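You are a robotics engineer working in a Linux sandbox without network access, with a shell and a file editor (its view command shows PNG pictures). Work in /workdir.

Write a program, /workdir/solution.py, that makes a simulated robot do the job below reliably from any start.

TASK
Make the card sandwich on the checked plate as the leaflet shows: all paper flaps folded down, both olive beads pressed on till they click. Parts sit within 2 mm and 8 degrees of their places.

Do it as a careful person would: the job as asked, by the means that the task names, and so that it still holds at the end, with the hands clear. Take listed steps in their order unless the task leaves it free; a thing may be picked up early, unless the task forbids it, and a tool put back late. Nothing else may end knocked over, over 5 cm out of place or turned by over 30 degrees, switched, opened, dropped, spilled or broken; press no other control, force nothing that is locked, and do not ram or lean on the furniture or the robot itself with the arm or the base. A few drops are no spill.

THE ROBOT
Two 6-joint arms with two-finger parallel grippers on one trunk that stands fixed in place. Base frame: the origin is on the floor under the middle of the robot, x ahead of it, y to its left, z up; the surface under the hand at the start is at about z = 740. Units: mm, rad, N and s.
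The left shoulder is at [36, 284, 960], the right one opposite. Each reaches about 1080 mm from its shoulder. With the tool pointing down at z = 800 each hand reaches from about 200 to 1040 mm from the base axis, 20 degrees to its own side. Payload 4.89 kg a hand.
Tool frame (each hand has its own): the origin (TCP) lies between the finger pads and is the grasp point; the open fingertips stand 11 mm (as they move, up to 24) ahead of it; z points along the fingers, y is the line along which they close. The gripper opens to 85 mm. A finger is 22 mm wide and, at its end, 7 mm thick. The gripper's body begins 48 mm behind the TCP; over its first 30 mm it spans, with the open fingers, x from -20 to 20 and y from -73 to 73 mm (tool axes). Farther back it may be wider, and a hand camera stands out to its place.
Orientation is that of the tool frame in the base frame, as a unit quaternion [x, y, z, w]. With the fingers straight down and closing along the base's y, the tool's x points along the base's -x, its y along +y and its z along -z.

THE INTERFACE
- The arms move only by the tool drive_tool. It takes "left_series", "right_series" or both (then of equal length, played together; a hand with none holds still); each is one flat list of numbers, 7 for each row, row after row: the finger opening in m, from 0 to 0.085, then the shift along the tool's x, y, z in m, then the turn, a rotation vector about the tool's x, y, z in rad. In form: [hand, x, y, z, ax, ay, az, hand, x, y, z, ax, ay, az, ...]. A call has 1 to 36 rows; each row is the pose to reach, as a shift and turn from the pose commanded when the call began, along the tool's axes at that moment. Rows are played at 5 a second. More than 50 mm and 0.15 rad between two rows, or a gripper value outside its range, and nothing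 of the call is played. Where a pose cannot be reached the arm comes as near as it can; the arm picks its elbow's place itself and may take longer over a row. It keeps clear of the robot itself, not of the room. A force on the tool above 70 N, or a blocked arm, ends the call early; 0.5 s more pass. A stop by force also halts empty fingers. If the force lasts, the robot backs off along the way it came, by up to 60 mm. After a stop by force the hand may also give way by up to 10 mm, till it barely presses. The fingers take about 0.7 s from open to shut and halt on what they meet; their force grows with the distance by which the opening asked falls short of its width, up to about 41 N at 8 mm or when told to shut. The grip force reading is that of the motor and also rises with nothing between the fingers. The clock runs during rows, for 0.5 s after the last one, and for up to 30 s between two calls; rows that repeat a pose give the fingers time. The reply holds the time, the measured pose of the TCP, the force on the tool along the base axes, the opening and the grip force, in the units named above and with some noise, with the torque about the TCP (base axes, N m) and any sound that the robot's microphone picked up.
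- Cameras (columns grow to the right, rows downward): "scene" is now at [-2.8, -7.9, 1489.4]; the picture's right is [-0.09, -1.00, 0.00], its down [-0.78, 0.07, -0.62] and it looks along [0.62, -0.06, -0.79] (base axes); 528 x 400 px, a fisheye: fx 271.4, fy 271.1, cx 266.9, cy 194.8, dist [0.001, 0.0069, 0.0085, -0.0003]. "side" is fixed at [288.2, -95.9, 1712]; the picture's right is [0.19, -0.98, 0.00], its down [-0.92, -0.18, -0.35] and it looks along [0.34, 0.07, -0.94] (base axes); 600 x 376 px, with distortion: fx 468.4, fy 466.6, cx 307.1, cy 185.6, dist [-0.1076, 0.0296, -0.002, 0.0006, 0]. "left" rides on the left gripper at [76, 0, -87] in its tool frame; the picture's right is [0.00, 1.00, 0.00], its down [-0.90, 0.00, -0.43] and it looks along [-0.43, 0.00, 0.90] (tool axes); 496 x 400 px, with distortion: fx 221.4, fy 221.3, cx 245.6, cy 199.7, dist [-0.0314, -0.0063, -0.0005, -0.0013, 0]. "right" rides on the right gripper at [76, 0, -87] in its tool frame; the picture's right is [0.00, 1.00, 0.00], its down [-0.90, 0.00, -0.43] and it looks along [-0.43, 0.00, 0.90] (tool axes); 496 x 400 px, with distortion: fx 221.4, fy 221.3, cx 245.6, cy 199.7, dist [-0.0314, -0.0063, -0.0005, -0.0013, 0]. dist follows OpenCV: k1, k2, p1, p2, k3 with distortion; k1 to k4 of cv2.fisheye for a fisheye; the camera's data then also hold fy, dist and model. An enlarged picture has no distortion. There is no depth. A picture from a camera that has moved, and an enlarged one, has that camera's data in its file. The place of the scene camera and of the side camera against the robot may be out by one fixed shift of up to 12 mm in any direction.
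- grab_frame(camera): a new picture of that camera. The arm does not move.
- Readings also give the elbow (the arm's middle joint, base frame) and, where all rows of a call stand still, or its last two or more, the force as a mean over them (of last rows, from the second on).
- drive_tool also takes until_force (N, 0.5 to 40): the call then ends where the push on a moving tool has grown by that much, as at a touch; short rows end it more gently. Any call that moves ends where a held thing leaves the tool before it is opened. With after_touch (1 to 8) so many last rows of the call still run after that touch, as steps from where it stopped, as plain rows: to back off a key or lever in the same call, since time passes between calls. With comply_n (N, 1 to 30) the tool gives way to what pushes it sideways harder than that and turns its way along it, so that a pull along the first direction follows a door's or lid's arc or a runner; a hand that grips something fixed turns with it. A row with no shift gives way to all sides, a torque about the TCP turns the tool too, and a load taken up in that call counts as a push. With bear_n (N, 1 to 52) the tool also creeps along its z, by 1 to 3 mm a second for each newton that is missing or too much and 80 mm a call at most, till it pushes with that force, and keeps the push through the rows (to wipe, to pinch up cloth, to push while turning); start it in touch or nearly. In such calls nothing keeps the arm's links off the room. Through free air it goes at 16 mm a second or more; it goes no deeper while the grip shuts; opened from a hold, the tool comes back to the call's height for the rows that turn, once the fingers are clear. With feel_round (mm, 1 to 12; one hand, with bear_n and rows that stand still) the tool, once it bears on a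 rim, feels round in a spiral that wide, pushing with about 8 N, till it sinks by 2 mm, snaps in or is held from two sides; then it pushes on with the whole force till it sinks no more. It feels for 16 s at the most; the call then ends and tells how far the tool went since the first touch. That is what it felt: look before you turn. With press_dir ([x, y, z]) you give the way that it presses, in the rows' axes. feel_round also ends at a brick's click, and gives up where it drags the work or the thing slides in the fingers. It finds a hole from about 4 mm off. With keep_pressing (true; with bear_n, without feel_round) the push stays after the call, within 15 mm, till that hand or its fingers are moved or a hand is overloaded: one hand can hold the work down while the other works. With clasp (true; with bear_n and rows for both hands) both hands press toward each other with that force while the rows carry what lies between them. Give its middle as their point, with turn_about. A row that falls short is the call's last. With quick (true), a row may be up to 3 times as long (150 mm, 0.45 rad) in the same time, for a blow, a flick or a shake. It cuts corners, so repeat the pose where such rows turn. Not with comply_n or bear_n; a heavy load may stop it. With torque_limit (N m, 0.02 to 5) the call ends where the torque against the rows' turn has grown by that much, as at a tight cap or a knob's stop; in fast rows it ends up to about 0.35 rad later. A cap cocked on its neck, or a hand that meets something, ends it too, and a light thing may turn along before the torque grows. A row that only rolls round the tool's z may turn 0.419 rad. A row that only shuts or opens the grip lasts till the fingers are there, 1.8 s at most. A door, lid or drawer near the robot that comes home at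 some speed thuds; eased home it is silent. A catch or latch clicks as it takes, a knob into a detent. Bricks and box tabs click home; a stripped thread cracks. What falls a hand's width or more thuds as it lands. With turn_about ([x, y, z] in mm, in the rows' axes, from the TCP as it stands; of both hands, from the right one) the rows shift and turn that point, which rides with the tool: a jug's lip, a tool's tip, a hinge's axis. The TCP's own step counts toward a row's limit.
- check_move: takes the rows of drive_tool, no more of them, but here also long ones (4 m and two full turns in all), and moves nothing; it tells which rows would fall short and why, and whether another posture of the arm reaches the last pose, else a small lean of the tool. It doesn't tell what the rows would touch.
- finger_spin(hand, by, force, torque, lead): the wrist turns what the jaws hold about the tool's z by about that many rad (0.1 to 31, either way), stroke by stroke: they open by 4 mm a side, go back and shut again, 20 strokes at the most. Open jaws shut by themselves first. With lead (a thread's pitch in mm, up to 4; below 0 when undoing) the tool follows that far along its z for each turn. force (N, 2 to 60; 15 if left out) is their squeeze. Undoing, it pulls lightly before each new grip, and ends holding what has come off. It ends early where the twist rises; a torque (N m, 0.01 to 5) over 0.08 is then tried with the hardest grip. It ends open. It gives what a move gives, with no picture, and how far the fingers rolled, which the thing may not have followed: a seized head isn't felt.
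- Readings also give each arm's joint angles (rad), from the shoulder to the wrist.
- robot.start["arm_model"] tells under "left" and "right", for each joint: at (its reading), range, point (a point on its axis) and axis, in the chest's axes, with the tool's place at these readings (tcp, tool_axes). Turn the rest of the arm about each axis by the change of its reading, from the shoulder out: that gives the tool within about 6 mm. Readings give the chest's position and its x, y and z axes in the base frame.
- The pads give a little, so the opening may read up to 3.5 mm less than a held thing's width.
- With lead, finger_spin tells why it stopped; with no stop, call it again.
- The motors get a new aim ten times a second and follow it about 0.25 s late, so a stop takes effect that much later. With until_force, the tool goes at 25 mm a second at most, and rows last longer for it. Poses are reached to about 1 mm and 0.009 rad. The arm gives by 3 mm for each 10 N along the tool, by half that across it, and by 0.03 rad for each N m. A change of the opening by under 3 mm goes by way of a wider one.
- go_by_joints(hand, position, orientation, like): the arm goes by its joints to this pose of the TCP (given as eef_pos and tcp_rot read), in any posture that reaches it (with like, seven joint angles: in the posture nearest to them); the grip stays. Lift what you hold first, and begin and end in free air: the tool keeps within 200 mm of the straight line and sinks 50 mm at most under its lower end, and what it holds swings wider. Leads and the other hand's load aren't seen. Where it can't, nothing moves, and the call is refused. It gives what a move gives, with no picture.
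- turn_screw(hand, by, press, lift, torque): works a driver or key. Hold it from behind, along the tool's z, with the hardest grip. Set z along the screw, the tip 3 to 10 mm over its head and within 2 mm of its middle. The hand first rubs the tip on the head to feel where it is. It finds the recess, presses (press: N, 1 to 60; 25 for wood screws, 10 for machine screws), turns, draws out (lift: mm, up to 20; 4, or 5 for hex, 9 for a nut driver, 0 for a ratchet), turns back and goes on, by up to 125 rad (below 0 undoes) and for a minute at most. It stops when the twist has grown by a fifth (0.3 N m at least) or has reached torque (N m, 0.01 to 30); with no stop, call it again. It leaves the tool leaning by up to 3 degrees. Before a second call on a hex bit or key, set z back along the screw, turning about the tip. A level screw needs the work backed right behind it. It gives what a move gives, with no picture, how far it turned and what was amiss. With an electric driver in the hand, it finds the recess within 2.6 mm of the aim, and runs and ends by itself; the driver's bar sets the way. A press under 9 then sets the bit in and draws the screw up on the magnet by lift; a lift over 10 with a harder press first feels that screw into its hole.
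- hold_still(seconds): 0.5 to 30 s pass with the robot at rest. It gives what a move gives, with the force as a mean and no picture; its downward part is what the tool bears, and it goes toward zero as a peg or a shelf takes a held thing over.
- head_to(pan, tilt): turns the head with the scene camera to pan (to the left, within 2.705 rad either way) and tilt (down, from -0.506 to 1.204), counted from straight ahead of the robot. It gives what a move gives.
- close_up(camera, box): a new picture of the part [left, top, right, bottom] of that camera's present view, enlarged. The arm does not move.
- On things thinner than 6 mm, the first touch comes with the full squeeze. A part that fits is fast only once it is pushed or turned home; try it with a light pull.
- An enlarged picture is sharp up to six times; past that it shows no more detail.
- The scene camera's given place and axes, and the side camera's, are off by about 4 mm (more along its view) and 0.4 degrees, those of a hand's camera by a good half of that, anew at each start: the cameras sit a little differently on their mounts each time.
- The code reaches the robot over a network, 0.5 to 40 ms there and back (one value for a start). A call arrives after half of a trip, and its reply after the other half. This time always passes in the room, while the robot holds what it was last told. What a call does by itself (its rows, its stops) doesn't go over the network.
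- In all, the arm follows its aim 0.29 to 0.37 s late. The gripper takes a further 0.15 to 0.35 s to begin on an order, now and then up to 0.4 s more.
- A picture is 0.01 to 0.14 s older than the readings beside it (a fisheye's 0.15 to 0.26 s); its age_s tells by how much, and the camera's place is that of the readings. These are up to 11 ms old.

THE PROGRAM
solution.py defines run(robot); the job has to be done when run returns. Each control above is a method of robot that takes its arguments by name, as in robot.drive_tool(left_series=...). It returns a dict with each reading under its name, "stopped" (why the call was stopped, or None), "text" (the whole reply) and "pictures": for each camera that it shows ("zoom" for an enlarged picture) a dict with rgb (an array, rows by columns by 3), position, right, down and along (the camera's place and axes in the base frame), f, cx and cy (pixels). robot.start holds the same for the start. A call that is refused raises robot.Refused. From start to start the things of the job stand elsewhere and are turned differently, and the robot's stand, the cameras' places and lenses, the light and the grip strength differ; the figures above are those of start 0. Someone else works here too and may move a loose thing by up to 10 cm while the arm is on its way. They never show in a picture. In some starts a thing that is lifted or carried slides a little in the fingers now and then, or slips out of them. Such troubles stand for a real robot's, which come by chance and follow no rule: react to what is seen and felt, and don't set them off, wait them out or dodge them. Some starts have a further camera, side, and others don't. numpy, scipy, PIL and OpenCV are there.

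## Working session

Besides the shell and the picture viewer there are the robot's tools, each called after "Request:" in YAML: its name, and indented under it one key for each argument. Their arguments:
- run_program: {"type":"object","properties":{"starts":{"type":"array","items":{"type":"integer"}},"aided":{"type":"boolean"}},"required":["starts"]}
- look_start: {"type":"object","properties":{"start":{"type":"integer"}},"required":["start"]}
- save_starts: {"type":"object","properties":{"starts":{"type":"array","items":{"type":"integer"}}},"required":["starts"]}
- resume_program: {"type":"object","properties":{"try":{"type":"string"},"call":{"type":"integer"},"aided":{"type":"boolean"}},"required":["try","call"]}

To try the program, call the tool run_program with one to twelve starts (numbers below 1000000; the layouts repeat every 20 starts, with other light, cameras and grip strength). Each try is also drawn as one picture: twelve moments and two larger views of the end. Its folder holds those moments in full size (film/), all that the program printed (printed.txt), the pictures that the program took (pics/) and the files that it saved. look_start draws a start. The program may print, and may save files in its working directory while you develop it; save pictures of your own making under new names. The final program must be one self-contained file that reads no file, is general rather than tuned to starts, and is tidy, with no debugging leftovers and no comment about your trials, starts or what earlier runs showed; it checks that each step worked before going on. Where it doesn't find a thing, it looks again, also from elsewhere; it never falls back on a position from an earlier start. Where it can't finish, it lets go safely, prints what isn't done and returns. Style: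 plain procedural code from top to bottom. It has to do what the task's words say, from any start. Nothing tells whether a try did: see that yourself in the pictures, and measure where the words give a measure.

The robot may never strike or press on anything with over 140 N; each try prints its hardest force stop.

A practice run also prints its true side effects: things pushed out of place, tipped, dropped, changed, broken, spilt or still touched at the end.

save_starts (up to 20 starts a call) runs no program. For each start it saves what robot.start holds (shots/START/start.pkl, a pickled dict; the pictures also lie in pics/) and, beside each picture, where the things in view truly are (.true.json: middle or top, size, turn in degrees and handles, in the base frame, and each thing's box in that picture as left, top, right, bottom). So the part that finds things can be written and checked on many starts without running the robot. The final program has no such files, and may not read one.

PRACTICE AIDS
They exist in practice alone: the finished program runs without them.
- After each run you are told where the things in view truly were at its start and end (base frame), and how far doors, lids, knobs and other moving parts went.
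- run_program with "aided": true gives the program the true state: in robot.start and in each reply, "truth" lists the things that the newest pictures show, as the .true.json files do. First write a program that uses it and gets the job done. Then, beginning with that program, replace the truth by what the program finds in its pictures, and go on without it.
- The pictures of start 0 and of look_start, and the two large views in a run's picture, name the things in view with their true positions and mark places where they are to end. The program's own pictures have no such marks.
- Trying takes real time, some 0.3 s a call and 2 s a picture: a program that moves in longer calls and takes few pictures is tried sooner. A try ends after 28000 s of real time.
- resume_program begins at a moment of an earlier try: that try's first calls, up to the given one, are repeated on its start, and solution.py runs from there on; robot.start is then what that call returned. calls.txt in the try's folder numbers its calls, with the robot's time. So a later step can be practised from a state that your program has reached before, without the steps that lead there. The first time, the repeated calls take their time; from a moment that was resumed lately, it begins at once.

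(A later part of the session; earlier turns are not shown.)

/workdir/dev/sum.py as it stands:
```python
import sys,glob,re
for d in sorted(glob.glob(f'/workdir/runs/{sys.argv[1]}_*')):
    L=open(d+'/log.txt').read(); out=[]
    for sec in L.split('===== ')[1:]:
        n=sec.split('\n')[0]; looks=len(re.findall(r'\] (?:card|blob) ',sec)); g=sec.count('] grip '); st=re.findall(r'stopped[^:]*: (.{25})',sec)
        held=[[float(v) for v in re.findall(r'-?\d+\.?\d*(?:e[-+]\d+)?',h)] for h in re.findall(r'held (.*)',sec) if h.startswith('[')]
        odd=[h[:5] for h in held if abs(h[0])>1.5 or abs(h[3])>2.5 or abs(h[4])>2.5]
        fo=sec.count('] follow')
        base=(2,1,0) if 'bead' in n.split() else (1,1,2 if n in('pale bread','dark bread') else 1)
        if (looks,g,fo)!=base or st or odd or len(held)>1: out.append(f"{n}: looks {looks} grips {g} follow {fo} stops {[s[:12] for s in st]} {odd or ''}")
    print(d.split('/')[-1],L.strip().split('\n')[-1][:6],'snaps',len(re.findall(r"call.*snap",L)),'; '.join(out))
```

Request:
run_program:
  starts: [24,36,39,34]

```text
start 24: the program ran to its end; ended at 536 s after 404 calls; force stops 0; side effects: none; picture: runs/020_start24/film.png
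truly, at the start (base frame, mm): pale bread tile middle [557.0, 15.0, 767.0], turned -90.0 degrees; punched lettuce card middle [733.0, -365.0, 766.0], turned -86.0 degrees; punched ham card middle [733.0, 95.0, 766.0], turned -96.0 degrees; punched cheese card middle [733.0, -260.0, 766.0], turned -82.0 degrees; punched onion card middle [645.0, -365.0, 766.0], turned -93.0 degrees; dark bread tile middle [557.0, -285.0, 767.0], turned -90.0 degrees; punched bacon card middle [645.0, -10.0, 766.0], turned -86.0 degrees; punched tomato card middle [733.0, -10.0, 766.0], turned -96.0 degrees; punched egg card middle [645.0, 95.0, 766.0], turned -82.0 degrees; seeded bread tile middle [645.0, -260.0, 767.0], turned -90.0 degrees; olive bead middle [535.0, -43.0, 762.0], turned 54.0 degrees; olive bead middle [506.0, -203.0, 750.0], turned -106.0 degrees; blue napkin middle [644.0, -607.0, 764.0], its own corners [[699.0, -551.0, 779.0], [635.0, -561.0, 753.0], [592.0, -710.0, 773.0], [722.0, -635.0, 754.0]], 25% lying open; pale bread tile left flap middle [557.0, 46.0, 775.0], turned to 70.0 degrees (shut 180.0, open 0.0); dark bread tile right flap middle [557.0, -316.0, 775.0], turned to 67.0 degrees (shut 180.0, open 0.0); pale bread tile far flap middle [589.0, 15.0, 775.0], turned to 64.0 degrees (shut 180.0, open 0.0)
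truly, at the end (base frame, mm): pale bread tile middle [611.0, -135.0, 769.0], turned -89.0 degrees; punched lettuce card middle [611.0, -135.0, 774.0], turned -89.0 degrees; punched ham card middle [611.0, -135.0, 777.0], turned -89.0 degrees; punched cheese card middle [611.0, -135.0, 780.0], turned -89.0 degrees; punched onion card middle [611.0, -134.0, 783.0], turned -89.0 degrees; dark bread tile middle [611.0, -134.0, 788.0], turned -89.0 degrees; punched bacon card middle [611.0, -135.0, 793.0], turned -89.0 degrees; punched tomato card middle [612.0, -135.0, 796.0], turned -90.0 degrees; punched egg card middle [611.0, -135.0, 799.0], turned -89.0 degrees; seeded bread tile middle [611.0, -134.0, 804.0], turned -89.0 degrees; olive bead middle [600.0, -124.0, 819.0], turned 10.0 degrees; olive bead middle [622.0, -146.0, 819.0], turned -155.0 degrees; blue napkin middle [644.0, -607.0, 764.0], its own corners [[699.0, -551.0, 779.0], [635.0, -561.0, 753.0], [592.0, -710.0, 773.0], [722.0, -635.0, 754.0]], 25% lying open; dark bread tile right flap middle [611.0, -158.0, 791.0], turned to 180.0 degrees (shut 180.0, open 0.0); yellow napkin middle [730.0, 341.0, 763.0], its own corners [[683.0, 355.0, 740.0], [653.0, 306.0, 792.0], [830.0, 319.0, 768.0], [771.0, 305.0, 740.0]], 20% lying open; dark bread tile near flap middle [586.0, -135.0, 791.0], turned to 180.0 degrees (shut 180.0, open 0.0)
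truly, parts that move: pale bread tile left flap turns from 180 (shut) to 0 (open) degrees: 70 at the start, 69.9 to 180 on the way, 180 at the end; dark bread tile right flap turns from 180 (shut) to 0 (open) degrees: 67 at the start, 66.9 to 180 on the way, 180 at the end; pale bread tile far flap turns from 180 (shut) to 0 (open) degrees: 64 at the start, 64 to 180 on the way, 180 at the end; dark bread tile far flap turns from 180 (shut) to 0 (open) degrees: 64 at the start, 64 to 180 on the way, 180 at the end; dark bread tile near flap turns from 180 (shut) to 0 (open) degrees: 60 at the start, 60 to 180 on the way, 180 at the end; dark bread tile left flap turns from 180 (shut) to 0 (open) degrees: 70 at the start, 69.8 to 180 on the way, 180 at the end; pale bread tile right flap turns from 180 (shut) to 0 (open) degrees: 67 at the start, 67 to 180 on the way, 180 at the end; pale bread tile near flap turns from 180 (shut) to 0 (open) degrees: 60 at the start, 60 to 180 on the way, 180 at the end

start 36: the program ran to its end; ended at 650 s after 521 calls; force stops 0; side effects: none; picture: runs/020_start36/film.png
truly, at the start (base frame, mm): pale bread tile middle [657.0, 115.0, 767.0], turned -90.0 degrees; punched lettuce card middle [833.0, -265.0, 766.0], turned -86.0 degrees; punched ham card middle [833.0, 195.0, 766.0], turned -96.0 degrees; punched cheese card middle [833.0, -160.0, 766.0], turned -82.0 degrees; punched onion card middle [745.0, -265.0, 766.0], turned -93.0 degrees; dark bread tile middle [657.0, -185.0, 767.0], turned -90.0 degrees; punched bacon card middle [745.0, 90.0, 766.0], turned -86.0 degrees; punched tomato card middle [833.0, 90.0, 766.0], turned -96.0 degrees; punched egg card middle [745.0, 195.0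, 766.0], turned -82.0 degrees; seeded bread tile middle [745.0, -160.0, 767.0], turned -90.0 degrees; olive bead middle [643.0, 227.0, 762.0], turned -179.0 degrees; olive bead middle [649.0, -334.0, 748.0], turned -163.0 degrees; dark bread tile near flap middle [624.0, -185.0, 775.0], turned to 60.0 degrees (shut 180.0, open 0.0); dark bread tile right flap middle [657.0, -216.0, 775.0], turned to 67.0 degrees (shut 180.0, open 0.0); dark bread tile left flap middle [657.0, -155.0, 775.0], turned to 70.0 degrees (shut 180.0, open 0.0); dark bread tile far flap middle [689.0, -185.0, 775.0], turned to 64.0 degrees (shut 180.0, open 0.0)
truly, at the end (base frame, mm): pale bread tile middle [719.0, -68.0, 769.0], turned -98.0 degrees; punched lettuce card middle [719.0, -68.0, 774.0], turned -98.0 degrees; punched ham card middle [718.0, -68.0, 777.0], turned -98.0 degrees; punched cheese card middle [719.0, -68.0, 780.0], turned -98.0 degrees; punched onion card middle [718.0, -68.0, 783.0], turned -99.0 degrees; dark bread tile middle [718.0, -68.0, 788.0], turned -99.0 degrees; punched bacon card middle [748.0, 54.0, 765.0], turned -87.0 degrees; punched tomato card middle [832.0, 73.0, 766.0], turned -96.0 degrees; punched egg card middle [744.0, 178.0, 766.0], turned -82.0 degrees; seeded bread tile middle [745.0, -177.0, 767.0], turned -90.0 degrees; olive bead middle [642.0, 210.0, 762.0], turned -179.0 degrees; olive bead middle [648.0, -343.0, 748.0], turned -179.0 degrees; blue napkin middle [744.0, -508.0, 764.0], its own corners [[799.0, -451.0, 779.0], [735.0, -461.0, 753.0], [692.0, -610.0, 773.0], [822.0, -535.0, 754.0]], 25% lying open; yellow napkin middle [831.0, 440.0, 763.0], its own corners [[783.0, 455.0, 740.0], [753.0, 406.0, 792.0], [930.0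, 419.0, 768.0], [871.0, 405.0, 740.0]], 20% lying open
truly, parts that move: dark bread tile near flap turns from 180 (shut) to 0 (open) degrees: 60 at the start, 60 to 180 on the way, 180 at the end; dark bread tile right flap turns from 180 (shut) to 0 (open) degrees: 67 at the start, 66.9 to 180 on the way, 180 at the end; dark bread tile left flap turns from 180 (shut) to 0 (open) degrees: 70 at the start, 69.8 to 180 on the way, 180 at the end; dark bread tile far flap turns from 180 (shut) to 0 (open) degrees: 64 at the start, 64 to 180 on the way, 180 at the end; pale bread tile right flap turns from 180 (shut) to 0 (open) degrees: 67 at the start, 67 to 180 on the way, 180 at the end; pale bread tile near flap turns from 180 (shut) to 0 (open) degrees: 60 at the start, 60 to 180 on the way, 180 at the end; pale bread tile far flap turns from 180 (shut) to 0 (open) degrees: 64 at the start, 64 to 180 on the way, 180 at the end; pale bread tile left flap turns from 180 (shut) to 0 (open) degrees: 70 at the start, 69.9 to 180 on the way, 180 at the end
Stopped: the bacon could not be put on the pins. Not done: bacon, tomato, egg, seeded bread, left bead, right bead.

start 39: the program ran to its end; ended at 521 s after 351 calls; force stops 0; side effects: none; picture: runs/020_start39/film.png
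truly, at the start (base frame, mm): pale bread tile middle [557.0, 165.0, 767.0], turned -90.0 degrees; punched lettuce card middle [733.0, -215.0, 766.0], turned -86.0 degrees; punched ham card middle [733.0, 245.0, 766.0], turned -96.0 degrees; punched cheese card middle [733.0, -110.0, 766.0], turned -82.0 degrees; punched onion card middle [645.0, -215.0, 766.0], turned -93.0 degrees; dark bread tile middle [557.0, -135.0, 767.0], turned -90.0 degrees; punched bacon card middle [645.0, 140.0, 766.0], turned -86.0 degrees; punched tomato card middle [733.0, 140.0, 766.0], turned -96.0 degrees; punched egg card middle [645.0, 245.0, 766.0], turned -82.0 degrees; seeded bread tile middle [645.0, -110.0, 767.0], turned -90.0 degrees; olive bead middle [461.0, 73.0, 748.0], turned 63.0 degrees; olive bead middle [768.0, -305.0, 750.0], turned -103.0 degrees; dark bread tile right flap middle [557.0, -166.0, 775.0], turned to 67.0 degrees (shut 180.0, open 0.0); dark bread tile near flap middle [524.0, -135.0, 775.0], turned to 60.0 degrees (shut 180.0, open 0.0); dark bread tile left flap middle [557.0, -105.0, 775.0], turned to 70.0 degrees (shut 180.0, open 0.0); dark bread tile far flap middle [589.0, -135.0, 775.0], turned to 64.0 degrees (shut 180.0, open 0.0)
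truly, at the end (base frame, mm): pale bread tile middle [618.0, 15.0, 769.0], turned -90.0 degrees; punched lettuce card middle [619.0, 15.0, 774.0], turned -89.0 degrees; punched ham card middle [618.0, 16.0, 777.0], turned -90.0 degrees; punched cheese card middle [618.0, 15.0, 780.0], turned -89.0 degrees; punched onion card middle [619.0, 15.0, 783.0], turned -89.0 degrees; dark bread tile middle [618.0, 16.0, 788.0], turned -90.0 degrees; punched bacon card middle [618.0, 15.0, 793.0], turned -89.0 degrees; punched tomato card middle [618.0, 15.0, 796.0], turned -89.0 degrees; punched egg card middle [618.0, 15.0, 799.0], turned -89.0 degrees; seeded bread tile middle [617.0, 15.0, 804.0], turned -89.0 degrees; olive bead middle [607.0, 26.0, 819.0], turned 66.0 degrees; olive bead middle [629.0, 5.0, 819.0], turned -151.0 degrees; blue napkin middle [644.0, -458.0, 764.0], its own corners [[699.0, -401.0, 779.0], [635.0, -411.0, 753.0], [592.0, -560.0, 773.0], [722.0, -485.0, 754.0]], 25% lying open; yellow napkin middle [731.0, 490.0, 763.0], its own corners [[683.0, 505.0, 740.0], [653.0, 456.0, 792.0], [830.0, 469.0, 768.0], [771.0, 455.0, 740.0]], 20% lying open
truly, parts that move: dark bread tile right flap turns from 180 (shut) to 0 (open) degrees: 67 at the start, 66.9 to 180 on the way, 180 at the end; dark bread tile near flap turns from 180 (shut) to 0 (open) degrees: 60 at the start, 60 to 180 on the way, 180 at the end; dark bread tile left flap turns from 180 (shut) to 0 (open) degrees: 70 at the start, 69.8 to 180 on the way, 180 at the end; dark bread tile far flap turns from 180 (shut) to 0 (open) degrees: 64 at the start, 64 to 180 on the way, 180 at the end; pale bread tile left flap turns from 180 (shut) to 0 (open) degrees: 70 at the start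, 69.9 to 180 on the way, 180 at the end; pale bread tile near flap turns from 180 (shut) to 0 (open) degrees: 60 at the start, 60 to 180 on the way, 180 at the end; pale bread tile right flap turns from 180 (shut) to 0 (open) degrees: 67 at the start, 67 to 180 on the way, 180 at the end; pale bread tile far flap turns from 180 (shut) to 0 (open) degrees: 64 at the start, 64 to 180 on the way, 180 at the end

start 34: the program ran to its end; ended at 494 s after 327 calls; force stops 0; side effects: none; picture: runs/020_start34/film.png
truly, at the start (base frame, mm): pale bread tile middle [557.0, 115.0, 767.0], turned -90.0 degrees; punched lettuce card middle [733.0, -265.0, 766.0], turned -86.0 degrees; punched ham card middle [733.0, 195.0, 766.0], turned -96.0 degrees; punched cheese card middle [733.0, -160.0, 766.0], turned -82.0 degrees; punched onion card middle [645.0, -265.0, 766.0], turned -93.0 degrees; dark bread tile middle [557.0, -185.0, 767.0], turned -90.0 degrees; punched bacon card middle [645.0, 90.0, 766.0], turned -86.0 degrees; punched tomato card middle [733.0, 90.0, 766.0], turned -96.0 degrees; punched egg card middle [645.0, 195.0, 766.0], turned -82.0 degrees; seeded bread tile middle [645.0, -160.0, 767.0], turned -90.0 degrees; olive bead middle [524.0, -77.0, 762.0], turned 53.0 degrees; olive bead middle [544.0, -133.0, 762.0], turned 145.0 degrees; pale bread tile far flap middle [589.0, 115.0, 775.0], turned to 64.0 degrees (shut 180.0, open 0.0); pale bread tile left flap middle [557.0, 146.0, 775.0], turned to 70.0 degrees (shut 180.0, open 0.0); pale bread tile right flap middle [557.0, 84.0, 775.0], turned to 67.0 degrees (shut 180.0, open 0.0); pale bread tile near flap middle [524.0, 115.0, 775.0], turned to 60.0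 degrees (shut 180.0, open 0.0)
truly, at the end (base frame, mm): pale bread tile middle [615.0, -35.0, 769.0], turned -90.0 degrees; punched lettuce card middle [615.0, -35.0, 774.0], turned -89.0 degrees; punched ham card middle [616.0, -36.0, 777.0], turned -89.0 degrees; punched cheese card middle [616.0, -36.0, 780.0], turned -89.0 degrees; punched onion card middle [615.0, -36.0, 783.0], turned -89.0 degrees; dark bread tile middle [616.0, -35.0, 788.0], turned -90.0 degrees; punched bacon card middle [615.0, -36.0, 793.0], turned -90.0 degrees; punched tomato card middle [615.0, -36.0, 796.0], turned -90.0 degrees; punched egg card middle [616.0, -35.0, 799.0], turned -90.0 degrees; seeded bread tile middle [616.0, -35.0, 804.0], turned -90.0 degrees; olive bead middle [604.0, -24.0, 819.0], turned 10.0 degrees; olive bead middle [626.0, -46.0, 819.0], turned 102.0 degrees; blue napkin middle [644.0, -507.0, 764.0], its own corners [[699.0, -451.0, 779.0], [635.0, -461.0, 753.0], [592.0, -610.0, 773.0], [722.0, -535.0, 754.0]], 25% lying open; yellow napkin middle [730.0, 441.0, 763.0], its own corners [[683.0, 455.0, 740.0], [653.0, 406.0, 792.0], [830.0, 419.0, 768.0], [771.0, 405.0, 740.0]], 20% lying open; dark bread tile right flap middle [616.0, -59.0, 791.0], turned to 180.0 degrees (shut 180.0, open 0.0)
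truly, parts that move: pale bread tile far flap turns from 180 (shut) to 0 (open) degrees: 64 at the start, 64 to 180 on the way, 180 at the end; pale bread tile left flap turns from 180 (shut) to 0 (open) degrees: 70 at the start, 69.9 to 180 on the way, 180 at the end; pale bread tile right flap turns from 180 (shut) to 0 (open) degrees: 67 at the start, 67 to 180 on the way, 180 at the end; pale bread tile near flap turns from 180 (shut) to 0 (open) degrees: 60 at the start, 60 to 180 on the way, 180 at the end; dark bread tile right flap turns from 180 (shut) to 0 (open) degrees: 67 at the start, 66.9 to 180 on the way, 180 at the end; dark bread tile far flap turns from 180 (shut) to 0 (open) degrees: 64 at the start, 64 to 180 on the way, 180 at the end; dark bread tile near flap turns from 180 (shut) to 0 (open) degrees: 60 at the start, 60 to 180 on the way, 180 at the end; dark bread tile left flap turns from 180 (shut) to 0 (open) degrees: 70 at the start, 69.8 to 180 on the way, 180 at the end
```

```bash
cd /workdir; python dev/sum.py 020
```

```text
020_start24 [534]  snaps 2 lettuce: looks 1 grips 1 follow 1 stops ['the force on'] ; ham: looks 1 grips 1 follow 1 stops ['the force on'] [[1.69, -0.71, -0.1, 0.43, 0.38]]; cheese: looks 1 grips 1 follow 1 stops ['the force on'] [[2.15, 0.33, 0.14, 0.13, -0.42]]; bacon: looks 1 grips 1 follow 1 stops ['the force on', 'the force on'] ; bead left: looks 6 grips 1 follow 0 stops ['the force on', 'the force on', 'the force on'] ; bead right: looks 4 grips 1 follow 0 stops ['the force on', 'the force on'] 
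020_start34 [491]  snaps 2 seeded bread: looks 1 grips 1 follow 1 stops ['the force on'] 
020_start36 Stoppe snaps 0 pale bread: looks 1 grips 1 follow 2 stops ['the force on'] ; ham: looks 1 grips 1 follow 1 stops ['the force on'] ; onion: looks 1 grips 1 follow 1 stops ['the force on'] ; bacon: looks 18 grips 6 follow 5 stops ['the force on', 'the force on', 'the force on', 'the force on', 'the force on', 'the force on', 'the force on', 'the force on', 'the force on', 'the force on', 'the force on'] [[-0.23, -3.55, -2.06, 2.25, 9.83], [-0.22, -2.72, -2.15, 1.8, 10.73], [-0.38, -2.32, -2.16, 1.81, 10.72], [-0.23, -2.16, -2.19, 1.27, 11.22], [-0.02, -1.99, -2.19, 1.28, 11.2]]
020_start39 [518]  snaps 2 pale bread: looks 1 grips 1 follow 2 stops ['the force on'] ; lettuce: looks 1 grips 1 follow 1 stops ['the force on'] [[-1.61, -0.22, -0.1, -0.1, 0.37]]; ham: looks 1 grips 1 follow 1 stops ['the force on'] [[-2.9, 0.12, -0.0, -0.52, 0.0]]; cheese: looks 1 grips 1 follow 1 stops [] [[1.98, 0.12, -0.09, -0.15, 0.26]]; tomato: looks 1 grips 1 follow 1 stops ['the force on'] ; seeded bread: looks 1 grips 1 follow 1 stops ['the force on'] ; bead left: looks 4 grips 3 follow 0 stops ['the force on'] 
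```

```bash
cd /workdir; ls; ls runs | tail -20; wc -l src/*; cat src/a_core.py
```

```text
dev
pics
runs
shots
solution.py
src
start0
008_start2
008_start3
009_start0
011_start5
012_start14
012_start16
012_start19
012_start6
012_start9
013_start5
014_start5
015_start5
016_start5
017_start5
018_start29
019_start29
020_start24
020_start34
020_start36
020_start39
  278 src/a_core.py
  126 src/b_plate.py
  252 src/c_see.py
  350 src/d_job.py
 1006 total
"""Builds the card sandwich on the checked plate. Units are mm, rad and N, in the base frame.

A pose is (x, y, z, lean about x, lean about y, yaw); with all angles zero the tool points down.
"""
import itertools
import re

import cv2
import numpy as np
from scipy import ndimage, signal
from scipy.optimize import least_squares
from scipy.spatial.transform import Rotation

UP = np.array([0.0, 0.0, 1.0])
LEVEL = np.eye(3)
SIDE = {"left": 1, "right": -1}
TOOL_DOWN = np.diag([-1.0, 1.0, -1.0])
LENS_PLACE = np.array([75.6, 0.0, -86.5])
LENS_AXES = np.array([[0.0, 1.0, 0.0], [-0.9026, 0.0, -0.4305], [-0.4305, 0.0, 0.9026]]).T

TABLE = 740.0
PLATE_HEIGHT = 25.5
PLATE_RADIUS = 66.0
CHECK = 9.833
PIN = np.array([-11.0, 11.0, 0.0])
PIN_SPAN = 2 * np.linalg.norm(PIN)
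PIN_HEIGHT = 53.0
HOLE_RADIUS = 2.75
FLAP_THICKNESS = 0.5
MAP_HALF = (260, 290)

# The layers in the leaflet's order. Size: x, y and thickness. Skew: turn of the edges against the holes.
# Tint: log red/green and log blue/green of the middle, then of the rest of the face.
# Crust: log brightness of the flaps against the face.
CARDS = {
    "pale bread": {"size": (60, 57, 6), "tint": (0.10, -0.02, 0.10, -0.01), "crust": -0.15},
    "lettuce": {"size": (60, 69, 3), "tint": (-0.20, -0.67, -0.22, -0.71)},
    "ham": {"size": (57, 64, 3), "tint": (0.37, -0.02, 0.34, -0.01)},
    "cheese": {"size": (54, 54, 3), "tint": (0.22, -1.10, 0.21, -1.07), "skew": 0.105},
    "onion": {"size": (56, 56, 3), "tint": (0.19, 0.18, 0.28, 0.28)},
    "dark bread": {"size": (60, 57, 6), "tint": (0.10, -0.02, 0.10, -0.01), "crust": -0.65},
    "bacon": {"size": (46, 66, 3), "tint": (0.54, -0.25, 0.51, -0.23)},
    "tomato": {"size": (58, 58, 3), "tint": (1.17, -0.33, 1.21, -0.30)},
    "egg": {"size": (56, 62, 3), "tint": (0.32, -1.33, -0.01, -0.02)},
    "seeded bread": {"size": (60, 57, 6), "tint": (0.21, -0.34, 0.22, -0.35)},
}
# Radius and height of the bead's outline about its middle, from the bored end to the red end.
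BEAD = np.array([[5.0, -10.0], [8.0, -6.0], [8.0, 4.0], [4.5, 9.0], [2.6, 10.0]])
CAP_HEIGHT = 9.5

state = {}


class Unfinished(Exception):
    """A step could not be done."""


# ---------------------------------------------------------------- geometry

def turn(angle):
    return Rotation.from_rotvec(UP * angle).as_matrix()


def unit(v):
    return v / np.linalg.norm(v, axis=-1, keepdims=True)


def wrap(angle, period=2 * np.pi):
    return (angle + period / 2) % period - period / 2


def heading(v):
    return np.arctan2(v[1], v[0])


def make_pose(place, yaw=0.0, lean=(0.0, 0.0)):
    return np.array([*place, lean[0], lean[1], yaw], float)


def shifted(pose, shift):
    return pose + np.r_[shift, 0.0, 0.0, 0.0]


def at_height(pose, height):
    return shifted(pose, UP * (height - pose[2]))


def axes_of(pose):
    return Rotation.from_rotvec([pose[3], pose[4], 0.0]).as_matrix() @ turn(pose[5]) @ TOOL_DOWN


def lean_to(direction):
    """The rotation vector that tips the vertical over to this direction."""
    hinge = np.cross(UP, direction)
    return hinge / max(np.linalg.norm(hinge), 1e-9) * np.arctan2(np.linalg.norm(hinge), direction[2])


def pose_of(place, axes, near_yaw):
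    lean = lean_to(-axes[:, 2])
    flat = Rotation.from_rotvec(-lean).as_matrix() @ axes @ TOOL_DOWN
    return make_pose(place, near_yaw + wrap(heading(flat[:, 0]) - near_yaw), lean)


def tip_ahead(opening):
    """How far the fingertips stand ahead of the TCP."""
    return np.interp(opening, [0, 16, 28, 40, 48, 57, 70, 85], [23.9, 24.3, 23.7, 22.5, 21.3, 19.5, 16.1, 11.0])


def behind(pose, distance):
    return shifted(pose, -axes_of(pose)[:, 2] * distance)


# ---------------------------------------------------------------- moving

def read(hand, name):
    return np.array(state["reply"][f"{hand}_{name}"], float)


def measured(hand):
    axes = Rotation.from_quat(read(hand, "tcp_rot")).as_matrix()
    return pose_of(read(hand, "eef_pos"), axes, state["aim"][hand][5])


def track_aim(hand, goal):
    """Keeps up the commanded pose, which rows count from. Returns whether the hand got to its goal."""
    if state["reply"]["stopped"] or np.linalg.norm(read(hand, "eef_pos") - goal[:3]) > 8:
        state["aim"][hand], state["readings"][hand] = measured(hand), 1
        return False
    state["aim"][hand] = np.array(goal)
    if np.linalg.norm(read(hand, "force")) < 2:
        state["readings"][hand] += 1
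        state["aim"][hand] += (measured(hand) - goal) / min(state["readings"][hand], 10)
    return True


def play(hand, poses, openings, **options):
    """Drives through the poses, one a row. Returns False if the hand stopped early or fell short."""
    for first in range(0, len(poses), 20):
        base = state["aim"][hand]
        axes = axes_of(base)
        series = []
        for pose, opening in zip(poses[first:first + 20], openings[first:first + 20]):
            shift = axes.T @ (pose[:3] - base[:3]) / 1000
            series += [opening / 1000, *shift, *Rotation.from_matrix(axes.T @ axes_of(pose)).as_rotvec()]
        reply = state["robot"].drive_tool(**{f"{hand}_series": [float(v) for v in series]}, **options)
        state["reply"], state["opening"][hand] = reply, opening
        state["clicked"] |= bool(re.search(r"^heard.*(snap|click)", reply["text"], re.MULTILINE))
        dbg_call(hand, options)
        if not track_aim(hand, pose):
            return False
    return True


def move(hand, *goals, step=45.0, opening=None, settle=0, **options):
    """Goes through the goals in straight lines, by at most step a row."""
    poses, last = [], state["aim"][hand]
    for goal in goals:
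        way = goal - last
        count = int(max(np.linalg.norm(way[:3]) / step, (np.hypot(*way[3:5]) + abs(way[5])) / 0.14)) + 1
        poses += [last + way * (k + 1) / count for k in range(count)]
        last = goal
    poses += [last] * settle
    opening = state["opening"][hand] if opening is None else opening
    return play(hand, poses, [opening] * len(poses), **options)


def travel(hand, goal, **options):
    """Goes up, across above the pins and down to the goal."""
    here, clear = state["aim"][hand], TABLE + PLATE_HEIGHT + PIN_HEIGHT + 45
    corners = [at_height(pose, clear) for pose in (here, goal) if pose[2] < clear]
    return move(hand, *corners, goal, **options)


def set_fingers(hand, opening):
    """Opens or shuts slowly. While they shut, the hand backs off so that the fingertips keep their depth."""
    now = float(np.clip(read(hand, "opening"), 0, 85))
    openings = [*np.linspace(now, opening, int(abs(opening - now) / 5) + 2)[1:], opening]
    rises = [max(0.0, tip_ahead(gap) - tip_ahead(now)) for gap in openings]
    play(hand, [behind(state["aim"][hand], rise) for rise in rises], openings)


def park(hand):
    here = state["aim"][hand]
    rest = make_pose([450, 420 * SIDE[hand], 1000])
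    if np.linalg.norm(here - rest) > 10:
        move(hand, at_height(here, max(here[2], 930)), rest)


def use(hand):
    """Takes the other hand out of this one's way."""
    park("right" if hand == "left" else "left")
    return hand


# ---------------------------------------------------------------- pictures

def camera(picture, fix=np.zeros(7), white=1.0):
    """A picture with its pinhole model, corrected by fix (shift, turn, focal scale) and white balance."""
    axes = Rotation.from_matrix(np.stack([picture["right"], picture["down"], picture["along"]], 1)).as_matrix()
    return {"rgb": (picture["rgb"] / white).astype(np.float32),
            "place": picture["position"] + axes @ fix[:3],
            "axes": axes @ Rotation.from_rotvec(fix[3:6]).as_matrix(),
            "f": picture["f"] * (1 + fix[6]),
            "centre": np.array([picture["cx"], picture["cy"]])}


def project(view, points):
    q = (points - view["place"]) @ view["axes"]
    return q[..., :2] / q[..., 2:] * view["f"] + view["centre"]


def rays(view, pixels):
    flat = (pixels - view["centre"]) / view["f"]
    return unit(np.concatenate([flat, np.ones_like(flat[..., :1])], -1) @ view["axes"].T)


def on_level(view, pixels, height):
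    way = rays(view, pixels)
    return view["place"] + way * (height - view["place"][2]) / way[..., 2:]


def triangulate(views, points):
    """Where the lines of sight through these points meet, and by how much they miss."""
    ways = [unit(point - view["place"]) for view, point in zip(views, points)]
    across = [LEVEL - np.outer(way, way) for way in ways]
    spot = np.linalg.solve(sum(across), sum(a @ view["place"] for a, view in zip(across, views)))
    return spot, max(np.linalg.norm(a @ (spot - view["place"])) for a, view in zip(across, views))


def snap(hand, point, half):
    """An enlarged picture from the hand's camera, reaching half to each side of the point."""
    pose, lens = measured(hand), state["lens"][hand]
    q = ((point - pose[:3]) @ axes_of(pose) - LENS_PLACE) @ LENS_AXES
    flat = q[:2] / q[2]
    pixel = flat * (1 + lens["dist"][0] * flat @ flat) * lens["f"] + [lens["cx"], lens["cy"]]
    reach = np.clip(half * lens["f"] / q[2], 20, 190) * np.array([1.25, 1.0])
    middle = np.clip(pixel, reach, lens["rgb"].shape[1::-1] - reach)
    box = [round(edge) for edge in (*(middle - reach), *(middle + reach))]
    return state["robot"].close_up(camera=hand, box=box)["pictures"]["zoom"]


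def look(hand, point, half):
    return camera(snap(hand, point, half), state["fix"][hand], state["white"][hand])


def viewpoint(point, distance, yaw=0.0, pitch=0.0):
    """The pose from which the hand's camera looks straight at the point."""
    pose = make_pose(point, yaw, turn(yaw)[:2, 1] * pitch)
    return shifted(pose, -axes_of(pose) @ (LENS_PLACE + LENS_AXES[:, 2] * distance))


def look_twice(hand, point, half):
    """A stereo pair of the point."""
    views = []
    for side in (-SIDE[hand], SIDE[hand]):
        travel(hand, make_pose(point + [-20, 55 * side, 115]), opening=85, settle=2)
        views.append(look(hand, point, half))
    return views


def lattice(middle, axes, half, grain):
    """Evenly spaced points of a plane; half is one reach, or one for each of its axes."""
    x, y = (np.arange(-count, count + 1) * grain for count in np.round(np.ones(2) * half / grain))
    return middle + x[:, None, None] * axes[:, 0] + y[None, :, None] * axes[:, 1]


def colours(view, points):
    """The colours that the view shows at a grid of points."""
    pixels = project(view, points).astype(np.float32)
    return cv2.remap(view["rgb"], pixels[..., 0], pixels[..., 1], cv2.INTER_LINEAR, borderMode=cv2.BORDER_REPLICATE)


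def tint(rgb):
    """Log red/green and log blue/green, which depend little on the brightness."""
    light = np.log(rgb + 5)
    return light[..., [0, 2]] - light[..., [1]]
```

```bash
cd /workdir; cat src/d_job.py
```

```text
# ---------------------------------------------------------------- gripping

def holding(hand):
    return read(hand, "opening") > state["opening"][hand] + 2.5


def hover(hand, tips, opening):
    """Stops with the open fingertips a little short of the pose tips."""
    return travel(hand, behind(tips, tip_ahead(opening) + 26), opening=opening, settle=2)


def grasp(hand, tips, width, squeeze):
    """Feels its way to the pose tips and grips something of this width there, or else backs out."""
    start, opening = state["aim"][hand].copy(), state["opening"][hand]
    goal = behind(tips, tip_ahead(opening))
    if not move(hand, behind(goal, 20), goal, step=2.5, until_force=4):
        move(hand, behind(measured(hand), 0.7))
    if np.linalg.norm((measured(hand) - goal)[:3]) < 7:
        set_fingers(hand, width + 3)
        play(hand, [state["aim"][hand]] * 3, [width - 0.5, width - squeeze, width - squeeze])
        dbg_st(hand, "grip")
        if holding(hand):
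            state["source"] = measured(hand)
            return True
        set_fingers(hand, opening)
    move(hand, start, step=15)
    return False


def carrying(hand, point, target, rotation):
    """The tool's pose that turns what it holds by the rotation and brings its point to the target."""
    here = measured(hand)
    return pose_of(target + rotation @ (here[:3] - point), rotation @ axes_of(here), here[5])


def centred(hand, point):
    """Where the shutting fingers have pushed the point."""
    here = measured(hand)
    across = axes_of(here)[:, 1]
    return point - across * (across @ (point - here[:3]))


def let_go(hand):
    """Opens the fingers a little and draws them back."""
    set_fingers(hand, min(85.0, read(hand, "opening") + 10))
    move(hand, behind(state["aim"][hand], 25), step=15)


def set_down(hand, pose):
    """Lowers what the hand holds till it rests, about where the tool is at this pose, and lets go."""
    if holding(hand) and travel(hand, shifted(pose, UP * 20), step=25):
        move(hand, shifted(pose, UP * -30), step=1.5, until_force=3)
    let_go(hand)


# ---------------------------------------------------------------- cards

def pick_card(hand, name, middle, yaw):
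    """Grips the card by two edges, if it is still in its place. Returns the tool's yaw against it, or None."""
    card = CARDS[name]
    # Tiles are held lightly by their near and far edges, so that no flap pops over before its turn.
    for crosswise in (1, 0) if "crust" in card else (0, 1):
        width, swing = card["size"][1 - crosswise], card.get("skew", 0) - crosswise * SIDE[hand] * np.pi / 2
        tips = make_pose(middle - UP * (card["size"][2] + 2), yaw + swing)
        if not hover(hand, tips, 85 if "crust" in card else width + 16):
            continue
        pairs = find_holes(look(hand, middle, 40), middle, LEVEL, 25)[:3]
        dbg("again", [(round(float(s), 2), p.mean(0) - middle) for s, p in pairs[:1]]); dbg_truth(hand, name)
        if not any(np.linalg.norm(holes.mean(0) - middle) < 2 for _, holes in pairs):
            return None
        if grasp(hand, tips, width, 4 if "crust" in card else 10):
            return swing
    return None


def held_card(hand, depth, swing):
    """Middle and axes of the held card, from its holes, or None. Its face lies about depth ahead of the TCP."""
    here = measured(hand)
    middle, axes = behind(here, -depth)[:3], axes_of(here) @ TOOL_DOWN
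    view = look(hand, middle, 36)
    dbg_save("held", (middle, axes, view))
    pairs = [holes for _, holes in find_holes(view, middle, axes, 30) if abs((holes.mean(0) - middle) @ axes[:, 1]) < 4]
    if not pairs:
        return None
    holes = pairs[0] if (pairs[0][0] - pairs[0][1]) @ axes @ turn(-swing) @ PIN > 0 else pairs[0][::-1]

    def turned(x):
        return axes @ Rotation.from_euler("zy", [x[3] - swing, x[4]]).as_matrix()

    def misfit(x):
        error = project(view, middle + x[:3] + np.array([PIN, -PIN]) @ turned(x).T) - project(view, holes)
        return np.r_[error.ravel() / view["f"] * 700, x[2], x[4] / 0.04]

    x = least_squares(misfit, np.zeros(5)).x
    dbg("held", x[:3], np.degrees(x[3:]), np.linalg.norm(holes[0] - holes[1]))
    return middle + x[:3], turned(x)


def thread_card(hand, thickness, depth, swing, top):
    """Slides the held card down the pins to just above the height top. Returns whether it is on them."""
    for _ in range(5):
        plate, yaw = state["plate"]
        above = make_pose(plate + UP * (PIN_HEIGHT + thickness + depth + 6), yaw + swing)
        if state["aim"][hand][2] < above[2] + 5:
            move(hand, at_height(state["aim"][hand], above[2] + 5), step=25)
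        if holding(hand):
            move(hand, above, step=25, settle=2)
        seen = holding(hand) and held_card(hand, depth, swing)
        dbg_truth(hand, "")
        if not seen:
            return False
        if not plate_in_place(hand):
            follow_plate(hand)
            continue
        plate, yaw = state["plate"]
        touching = carrying(hand, seen[0], plate + UP * (PIN_HEIGHT + thickness), turn(yaw) @ seen[1].T)
        move(hand, shifted(touching, UP * 4))
        move(hand, shifted(touching, UP * -8), step=1.5, until_force=4)
        sunk = touching[2] - measured(hand)[2]
        if sunk > 2.5:
            end = shifted(touching, UP * (top + 3 - plate[2] - PIN_HEIGHT))
            for _ in range(4):
                if not holding(hand) or move(hand, end, step=3, until_force=10) or measured(hand)[2] < end[2] + 5:
                    break
            return measured(hand)[2] < touching[2] - 8
        depth -= sunk
    return False


def look_at_stack(hand, top):
    """A view of the stack from above, with the middle and axes of its face at the height top."""
    view = follow_plate(hand)
    plate, yaw = state["plate"]
    dbg_save("stack", (np.r_[plate[:2], top], yaw, view))
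    return view, np.r_[plate[:2], top], turn(yaw)


def holes_on_pins(view, face, axes):
    scores = [ring_scores(colours(view, lattice(face + axes @ pin, axes, 6, 0.2)), 0.2) for pin in (PIN, -PIN)]
    return all(score[23:-23, 23:-23].max() > 0.33 for score in scores)


def flaps_down(view, face, axes):
    """For the far, left, near and right flap, whether its brown back covers the tile's grey face."""
    def blueness(offset):
        return tint(colours(view, lattice(face + offset, axes, 3, 0.5)))[..., 1].mean()
    return [blueness(axes @ turn(k * np.pi / 2) @ [22.5, 0, 0]) < blueness(0) - 0.1 for k in range(4)]


def lay_card(name, top):
    """Puts the card on the stack, which reaches up to top. Returns the hand that did it."""
    thickness = CARDS[name]["size"][2]
    for _ in range(8):
        hand, middle, yaw = search(spot_card, measure_card, name)
        swing = pick_card(hand, name, middle, yaw)
        if swing is None:
            continue
        threaded = thread_card(hand, thickness, state["source"][2] - middle[2], swing, top)
        if threaded:
            let_go(hand)
        else:
            set_down(hand, state["source"])
        stack = look_at_stack(hand, top + thickness)
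        dbg("flaps", "crust" in CARDS[name] and flaps_down(*stack), holes_on_pins(*stack))
        if likest(*stack).get("tint") == CARDS[name]["tint"] and (threaded or holes_on_pins(*stack)):
            return hand
    raise Unfinished(f"the {name} could not be put on the pins")


def fold_flaps(hand, name, top):
    """Pinches each pair of flaps inward and presses them down onto the face at the height top."""
    length, width, _ = CARDS[name]["size"]
    for height in (5, 5, 3, 7):
        for swing, span in [(0, width), (-SIDE[hand] * np.pi / 2, length)]:
            plate, yaw = state["plate"]
            tips = make_pose([*plate[:2], top + height], yaw + swing)
            hover(hand, at_height(tips, plate[2] + PIN_HEIGHT - 15), 85)
            if not plate_in_place(hand):
                break
            move(hand, behind(tips, tip_ahead(85)), step=10)
            set_fingers(hand, span - 20)
            move(hand, at_height(tips, top - 3 + tip_ahead(span - 20)), step=2)
            dbg_st(hand, "fold")
        if all(flaps_down(*look_at_stack(hand, top))):
            return
    raise Unfinished(f"the flaps of the {name} did not stay down")


# ---------------------------------------------------------------- beads

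def free_patch(side):
    """The middle of a bare patch of table between the robot and the plate."""
    points = lattice(state["centre"] + [-185, 40 * SIDE[side], -PLATE_HEIGHT], LEVEL, (60, 220), 1.0)
    left, right = (clutter(state["maps"][hand], points) for hand in SIDE)
    busy = ndimage.maximum_filter(np.where(points[..., 1] > state["centre"][1], left, right), (90, 160))
    cost = busy + 2e-4 * np.linalg.norm(points - points.mean((0, 1)), axis=2)
    return points[np.unravel_index(cost.argmin(), cost.shape)]


def grip_bead(hand, middle, tips, opening):
    """Grips the bead with the fingertips at the pose tips, if it is still in its place."""
    if not hover(hand, tips, opening):
        return False
    view = look(hand, middle, 25)
    blob = blob_at(view, middle)
    dbg("again", blob and (blob["middle"] - project(view, middle)) / blob["scale"]); dbg_truth(hand, "bead")
    if blob is None or np.linalg.norm(blob["middle"] - project(view, middle)) > 4 * blob["scale"]:
        return False
    return grasp(hand, tips, 16, 12)


def pick_bead(hand, middle, axis, tried):
    """Grips a bead from straight above, in a way that has room and was not tried in vain."""
    opening, depth = (24, 7) if axis[2] > 0.9 else (27, 6)
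    travel(hand, make_pose(middle + [62, 0, 150]), opening=85, settle=2)
    yaw, offset = clear_grip(look(hand, middle, 35), middle, axis, opening, tried)
    tried.append((yaw, offset))
    if grip_bead(hand, middle, make_pose(middle + turn(yaw) @ [offset, 0, -depth], yaw), opening):
        tried.clear()
    return not tried


def lay_out(hand, side, middle, axis):
    """Lays the held bead on a bare patch, its red end pointing away from this side. Returns its new place."""
    place, yaw = free_patch(side) + UP * 8, measured(hand)[5]
    swing = wrap(yaw - SIDE[side] * np.pi / 2 - heading(axis) + SIDE[hand] * 0.5) - SIDE[hand] * 0.5 - yaw
    pose = carrying(hand, centred(hand, middle), place, turn(swing))
    set_down(hand, make_pose(pose[:3], yaw + swing))
    return place


def start_on_pin(hand, side, middle, rotation):
    """Turns the held bead by the rotation and lowers it over the pin's tip, or else puts it back."""
    grip = carrying(hand, centred(hand, middle), np.zeros(3), rotation)
    for _ in range(3):
        travel(hand, shifted(grip, seat_of(side) + UP * 16), step=25, settle=2)
        if not holding(hand):
            break
        if plate_in_place(hand):
            seated, state["clicked"] = shifted(grip, seat_of(side)), False
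            dbg_truth(hand, "bead")
            move(hand, shifted(seated, UP * 13), shifted(seated, UP * 3), step=1, until_force=5)
            if holding(hand) and measured(hand)[2] < seated[2] + 7:
                return True
            break
        follow_plate(hand)
    set_down(hand, state["source"])
    return False


def press_home(hand):
    """Presses the held bead down its pin and lets go. Returns whether it clicked or withstood a light pull."""
    start = state["aim"][hand][2]
    while not state["clicked"] and read(hand, "force")[2] < 15 and state["aim"][hand][2] > start - 12:
        if not move(hand, shifted(state["aim"][hand], UP * -1.5)):
            break
        dbg_st(hand, "press")
    fast = state["clicked"]
    while not fast and state["aim"][hand][2] < start + 2.5 and move(hand, shifted(state["aim"][hand], UP)):
        dbg_st(hand, "pull")
        fast = read(hand, "force")[2] < -3
    let_go(hand)
    dbg_truth(hand, "bead")
    return fast


def seat_of(side):
    """Where a bead's middle is when it is home on the pin of this side."""
    plate, yaw = state["plate"]
    return plate + turn(yaw) @ PIN * SIDE[side] + UP * (PIN_HEIGHT + 0.5)


def put_bead(side):
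    """Presses a bead onto the pin on this side, "left" or "right", looking at it again after every move.

    A standing bead goes straight to the pin. A lying one is first laid out on a bare patch, then gripped
    at a slant, swung upright onto the pin, and gripped again from above for pressing.
    """
    expected, patch, tried, fast = [], np.full(3, np.inf), [], False
    for _ in range(14):
        hand, middle, axis = search(spot_beads, measure_bead, "bead", expected)
        expected, between_pins = [middle], state["plate"][1] - np.pi / 4
        if np.linalg.norm(middle - seat_of(side)) < 6:
            if fast:
                state["beads on"].append(side)
                return
            state["clicked"] = False
            fast = grip_bead(hand, middle, make_pose(middle - UP * 5, between_pins), 27) and press_home(hand)
        elif axis[2] > 0.9:
            if (pick_bead(hand, middle, axis, tried)
                    and start_on_pin(hand, side, middle, turn(between_pins - measured(hand)[5]))):
                fast, expected = press_home(hand), [seat_of(side)]
        elif np.linalg.norm(middle - patch) < 30 and axis[1] * SIDE[side] < -0.85:
            hand, tipping = use(side), lean_to(axis * [1, 1, 0])
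            slant = make_pose(middle, heading(-axis), tipping / 3)
            if (grip_bead(hand, middle, shifted(slant, axes_of(slant) @ [-3.5, 0, 4]), 28)
                    and start_on_pin(hand, side, middle, Rotation.from_rotvec(-tipping).as_matrix())):
                let_go(hand)
                fast, expected = state["clicked"], [seat_of(side)]
        elif pick_bead(hand, middle, axis, tried):
            patch = lay_out(hand, side, middle, axis)
            expected = [patch]
    raise Unfinished(f"no bead could be pressed onto the {side} pin")


# ---------------------------------------------------------------- the job

def make_sandwich(steps):
    """Does the job, striking each step off the list once it is seen to be done."""
    for hand in SIDE:
        park(hand)
    middle, yaw = find_plate()
    for hand in ("right", "left"):
        if not any(calibrate(use(hand), middle, yaw, distance) for distance in (230, 270)):
            raise Unfinished(f"the {hand} camera could not make out the plate")
    state["centre"] = state["plate"][0]
    top = state["centre"][2]
    for name, card in CARDS.items():
        dbg("=====", name); dbg_checkpoint(name.split()[0])
        hand = lay_card(name, top)
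        top += card["size"][2]
        steps.remove(name)
        if "crust" in card:
            fold_flaps(hand, name, top)
            top += FLAP_THICKNESS
            steps.remove(f"{name} flaps")
    dbg_checkpoint("beads")
    for side in SIDE:
        dbg("===== bead", side)
        put_bead(side)
        steps.remove(f"{side} bead")


def run(robot):
    state.update({"robot": robot, "reply": robot.start, "clicked": False, "visited": [], "beads on": [],
                  "fix": {}, "white": {}, "maps": {}, "aim": {hand: np.zeros(6) for hand in SIDE},
                  "opening": dict.fromkeys(SIDE, 85.0), "readings": dict.fromkeys(SIDE, 10)})
    state["aim"] = {hand: measured(hand) for hand in SIDE}
    state["lens"] = {hand: robot.grab_frame(camera=hand)["pictures"][hand] for hand in SIDE}
    steps = [*CARDS, "pale bread flaps", "dark bread flaps", "left bead", "right bead"]
    try:
        make_sandwich(steps)
    except (Unfinished, robot.Refused) as trouble:
        print(f"Stopped: {trouble}. Not done: {', '.join(steps)}.")
    for hand in SIDE:
        if holding(hand):
            set_down(hand, state["source"])
        park(hand)
```

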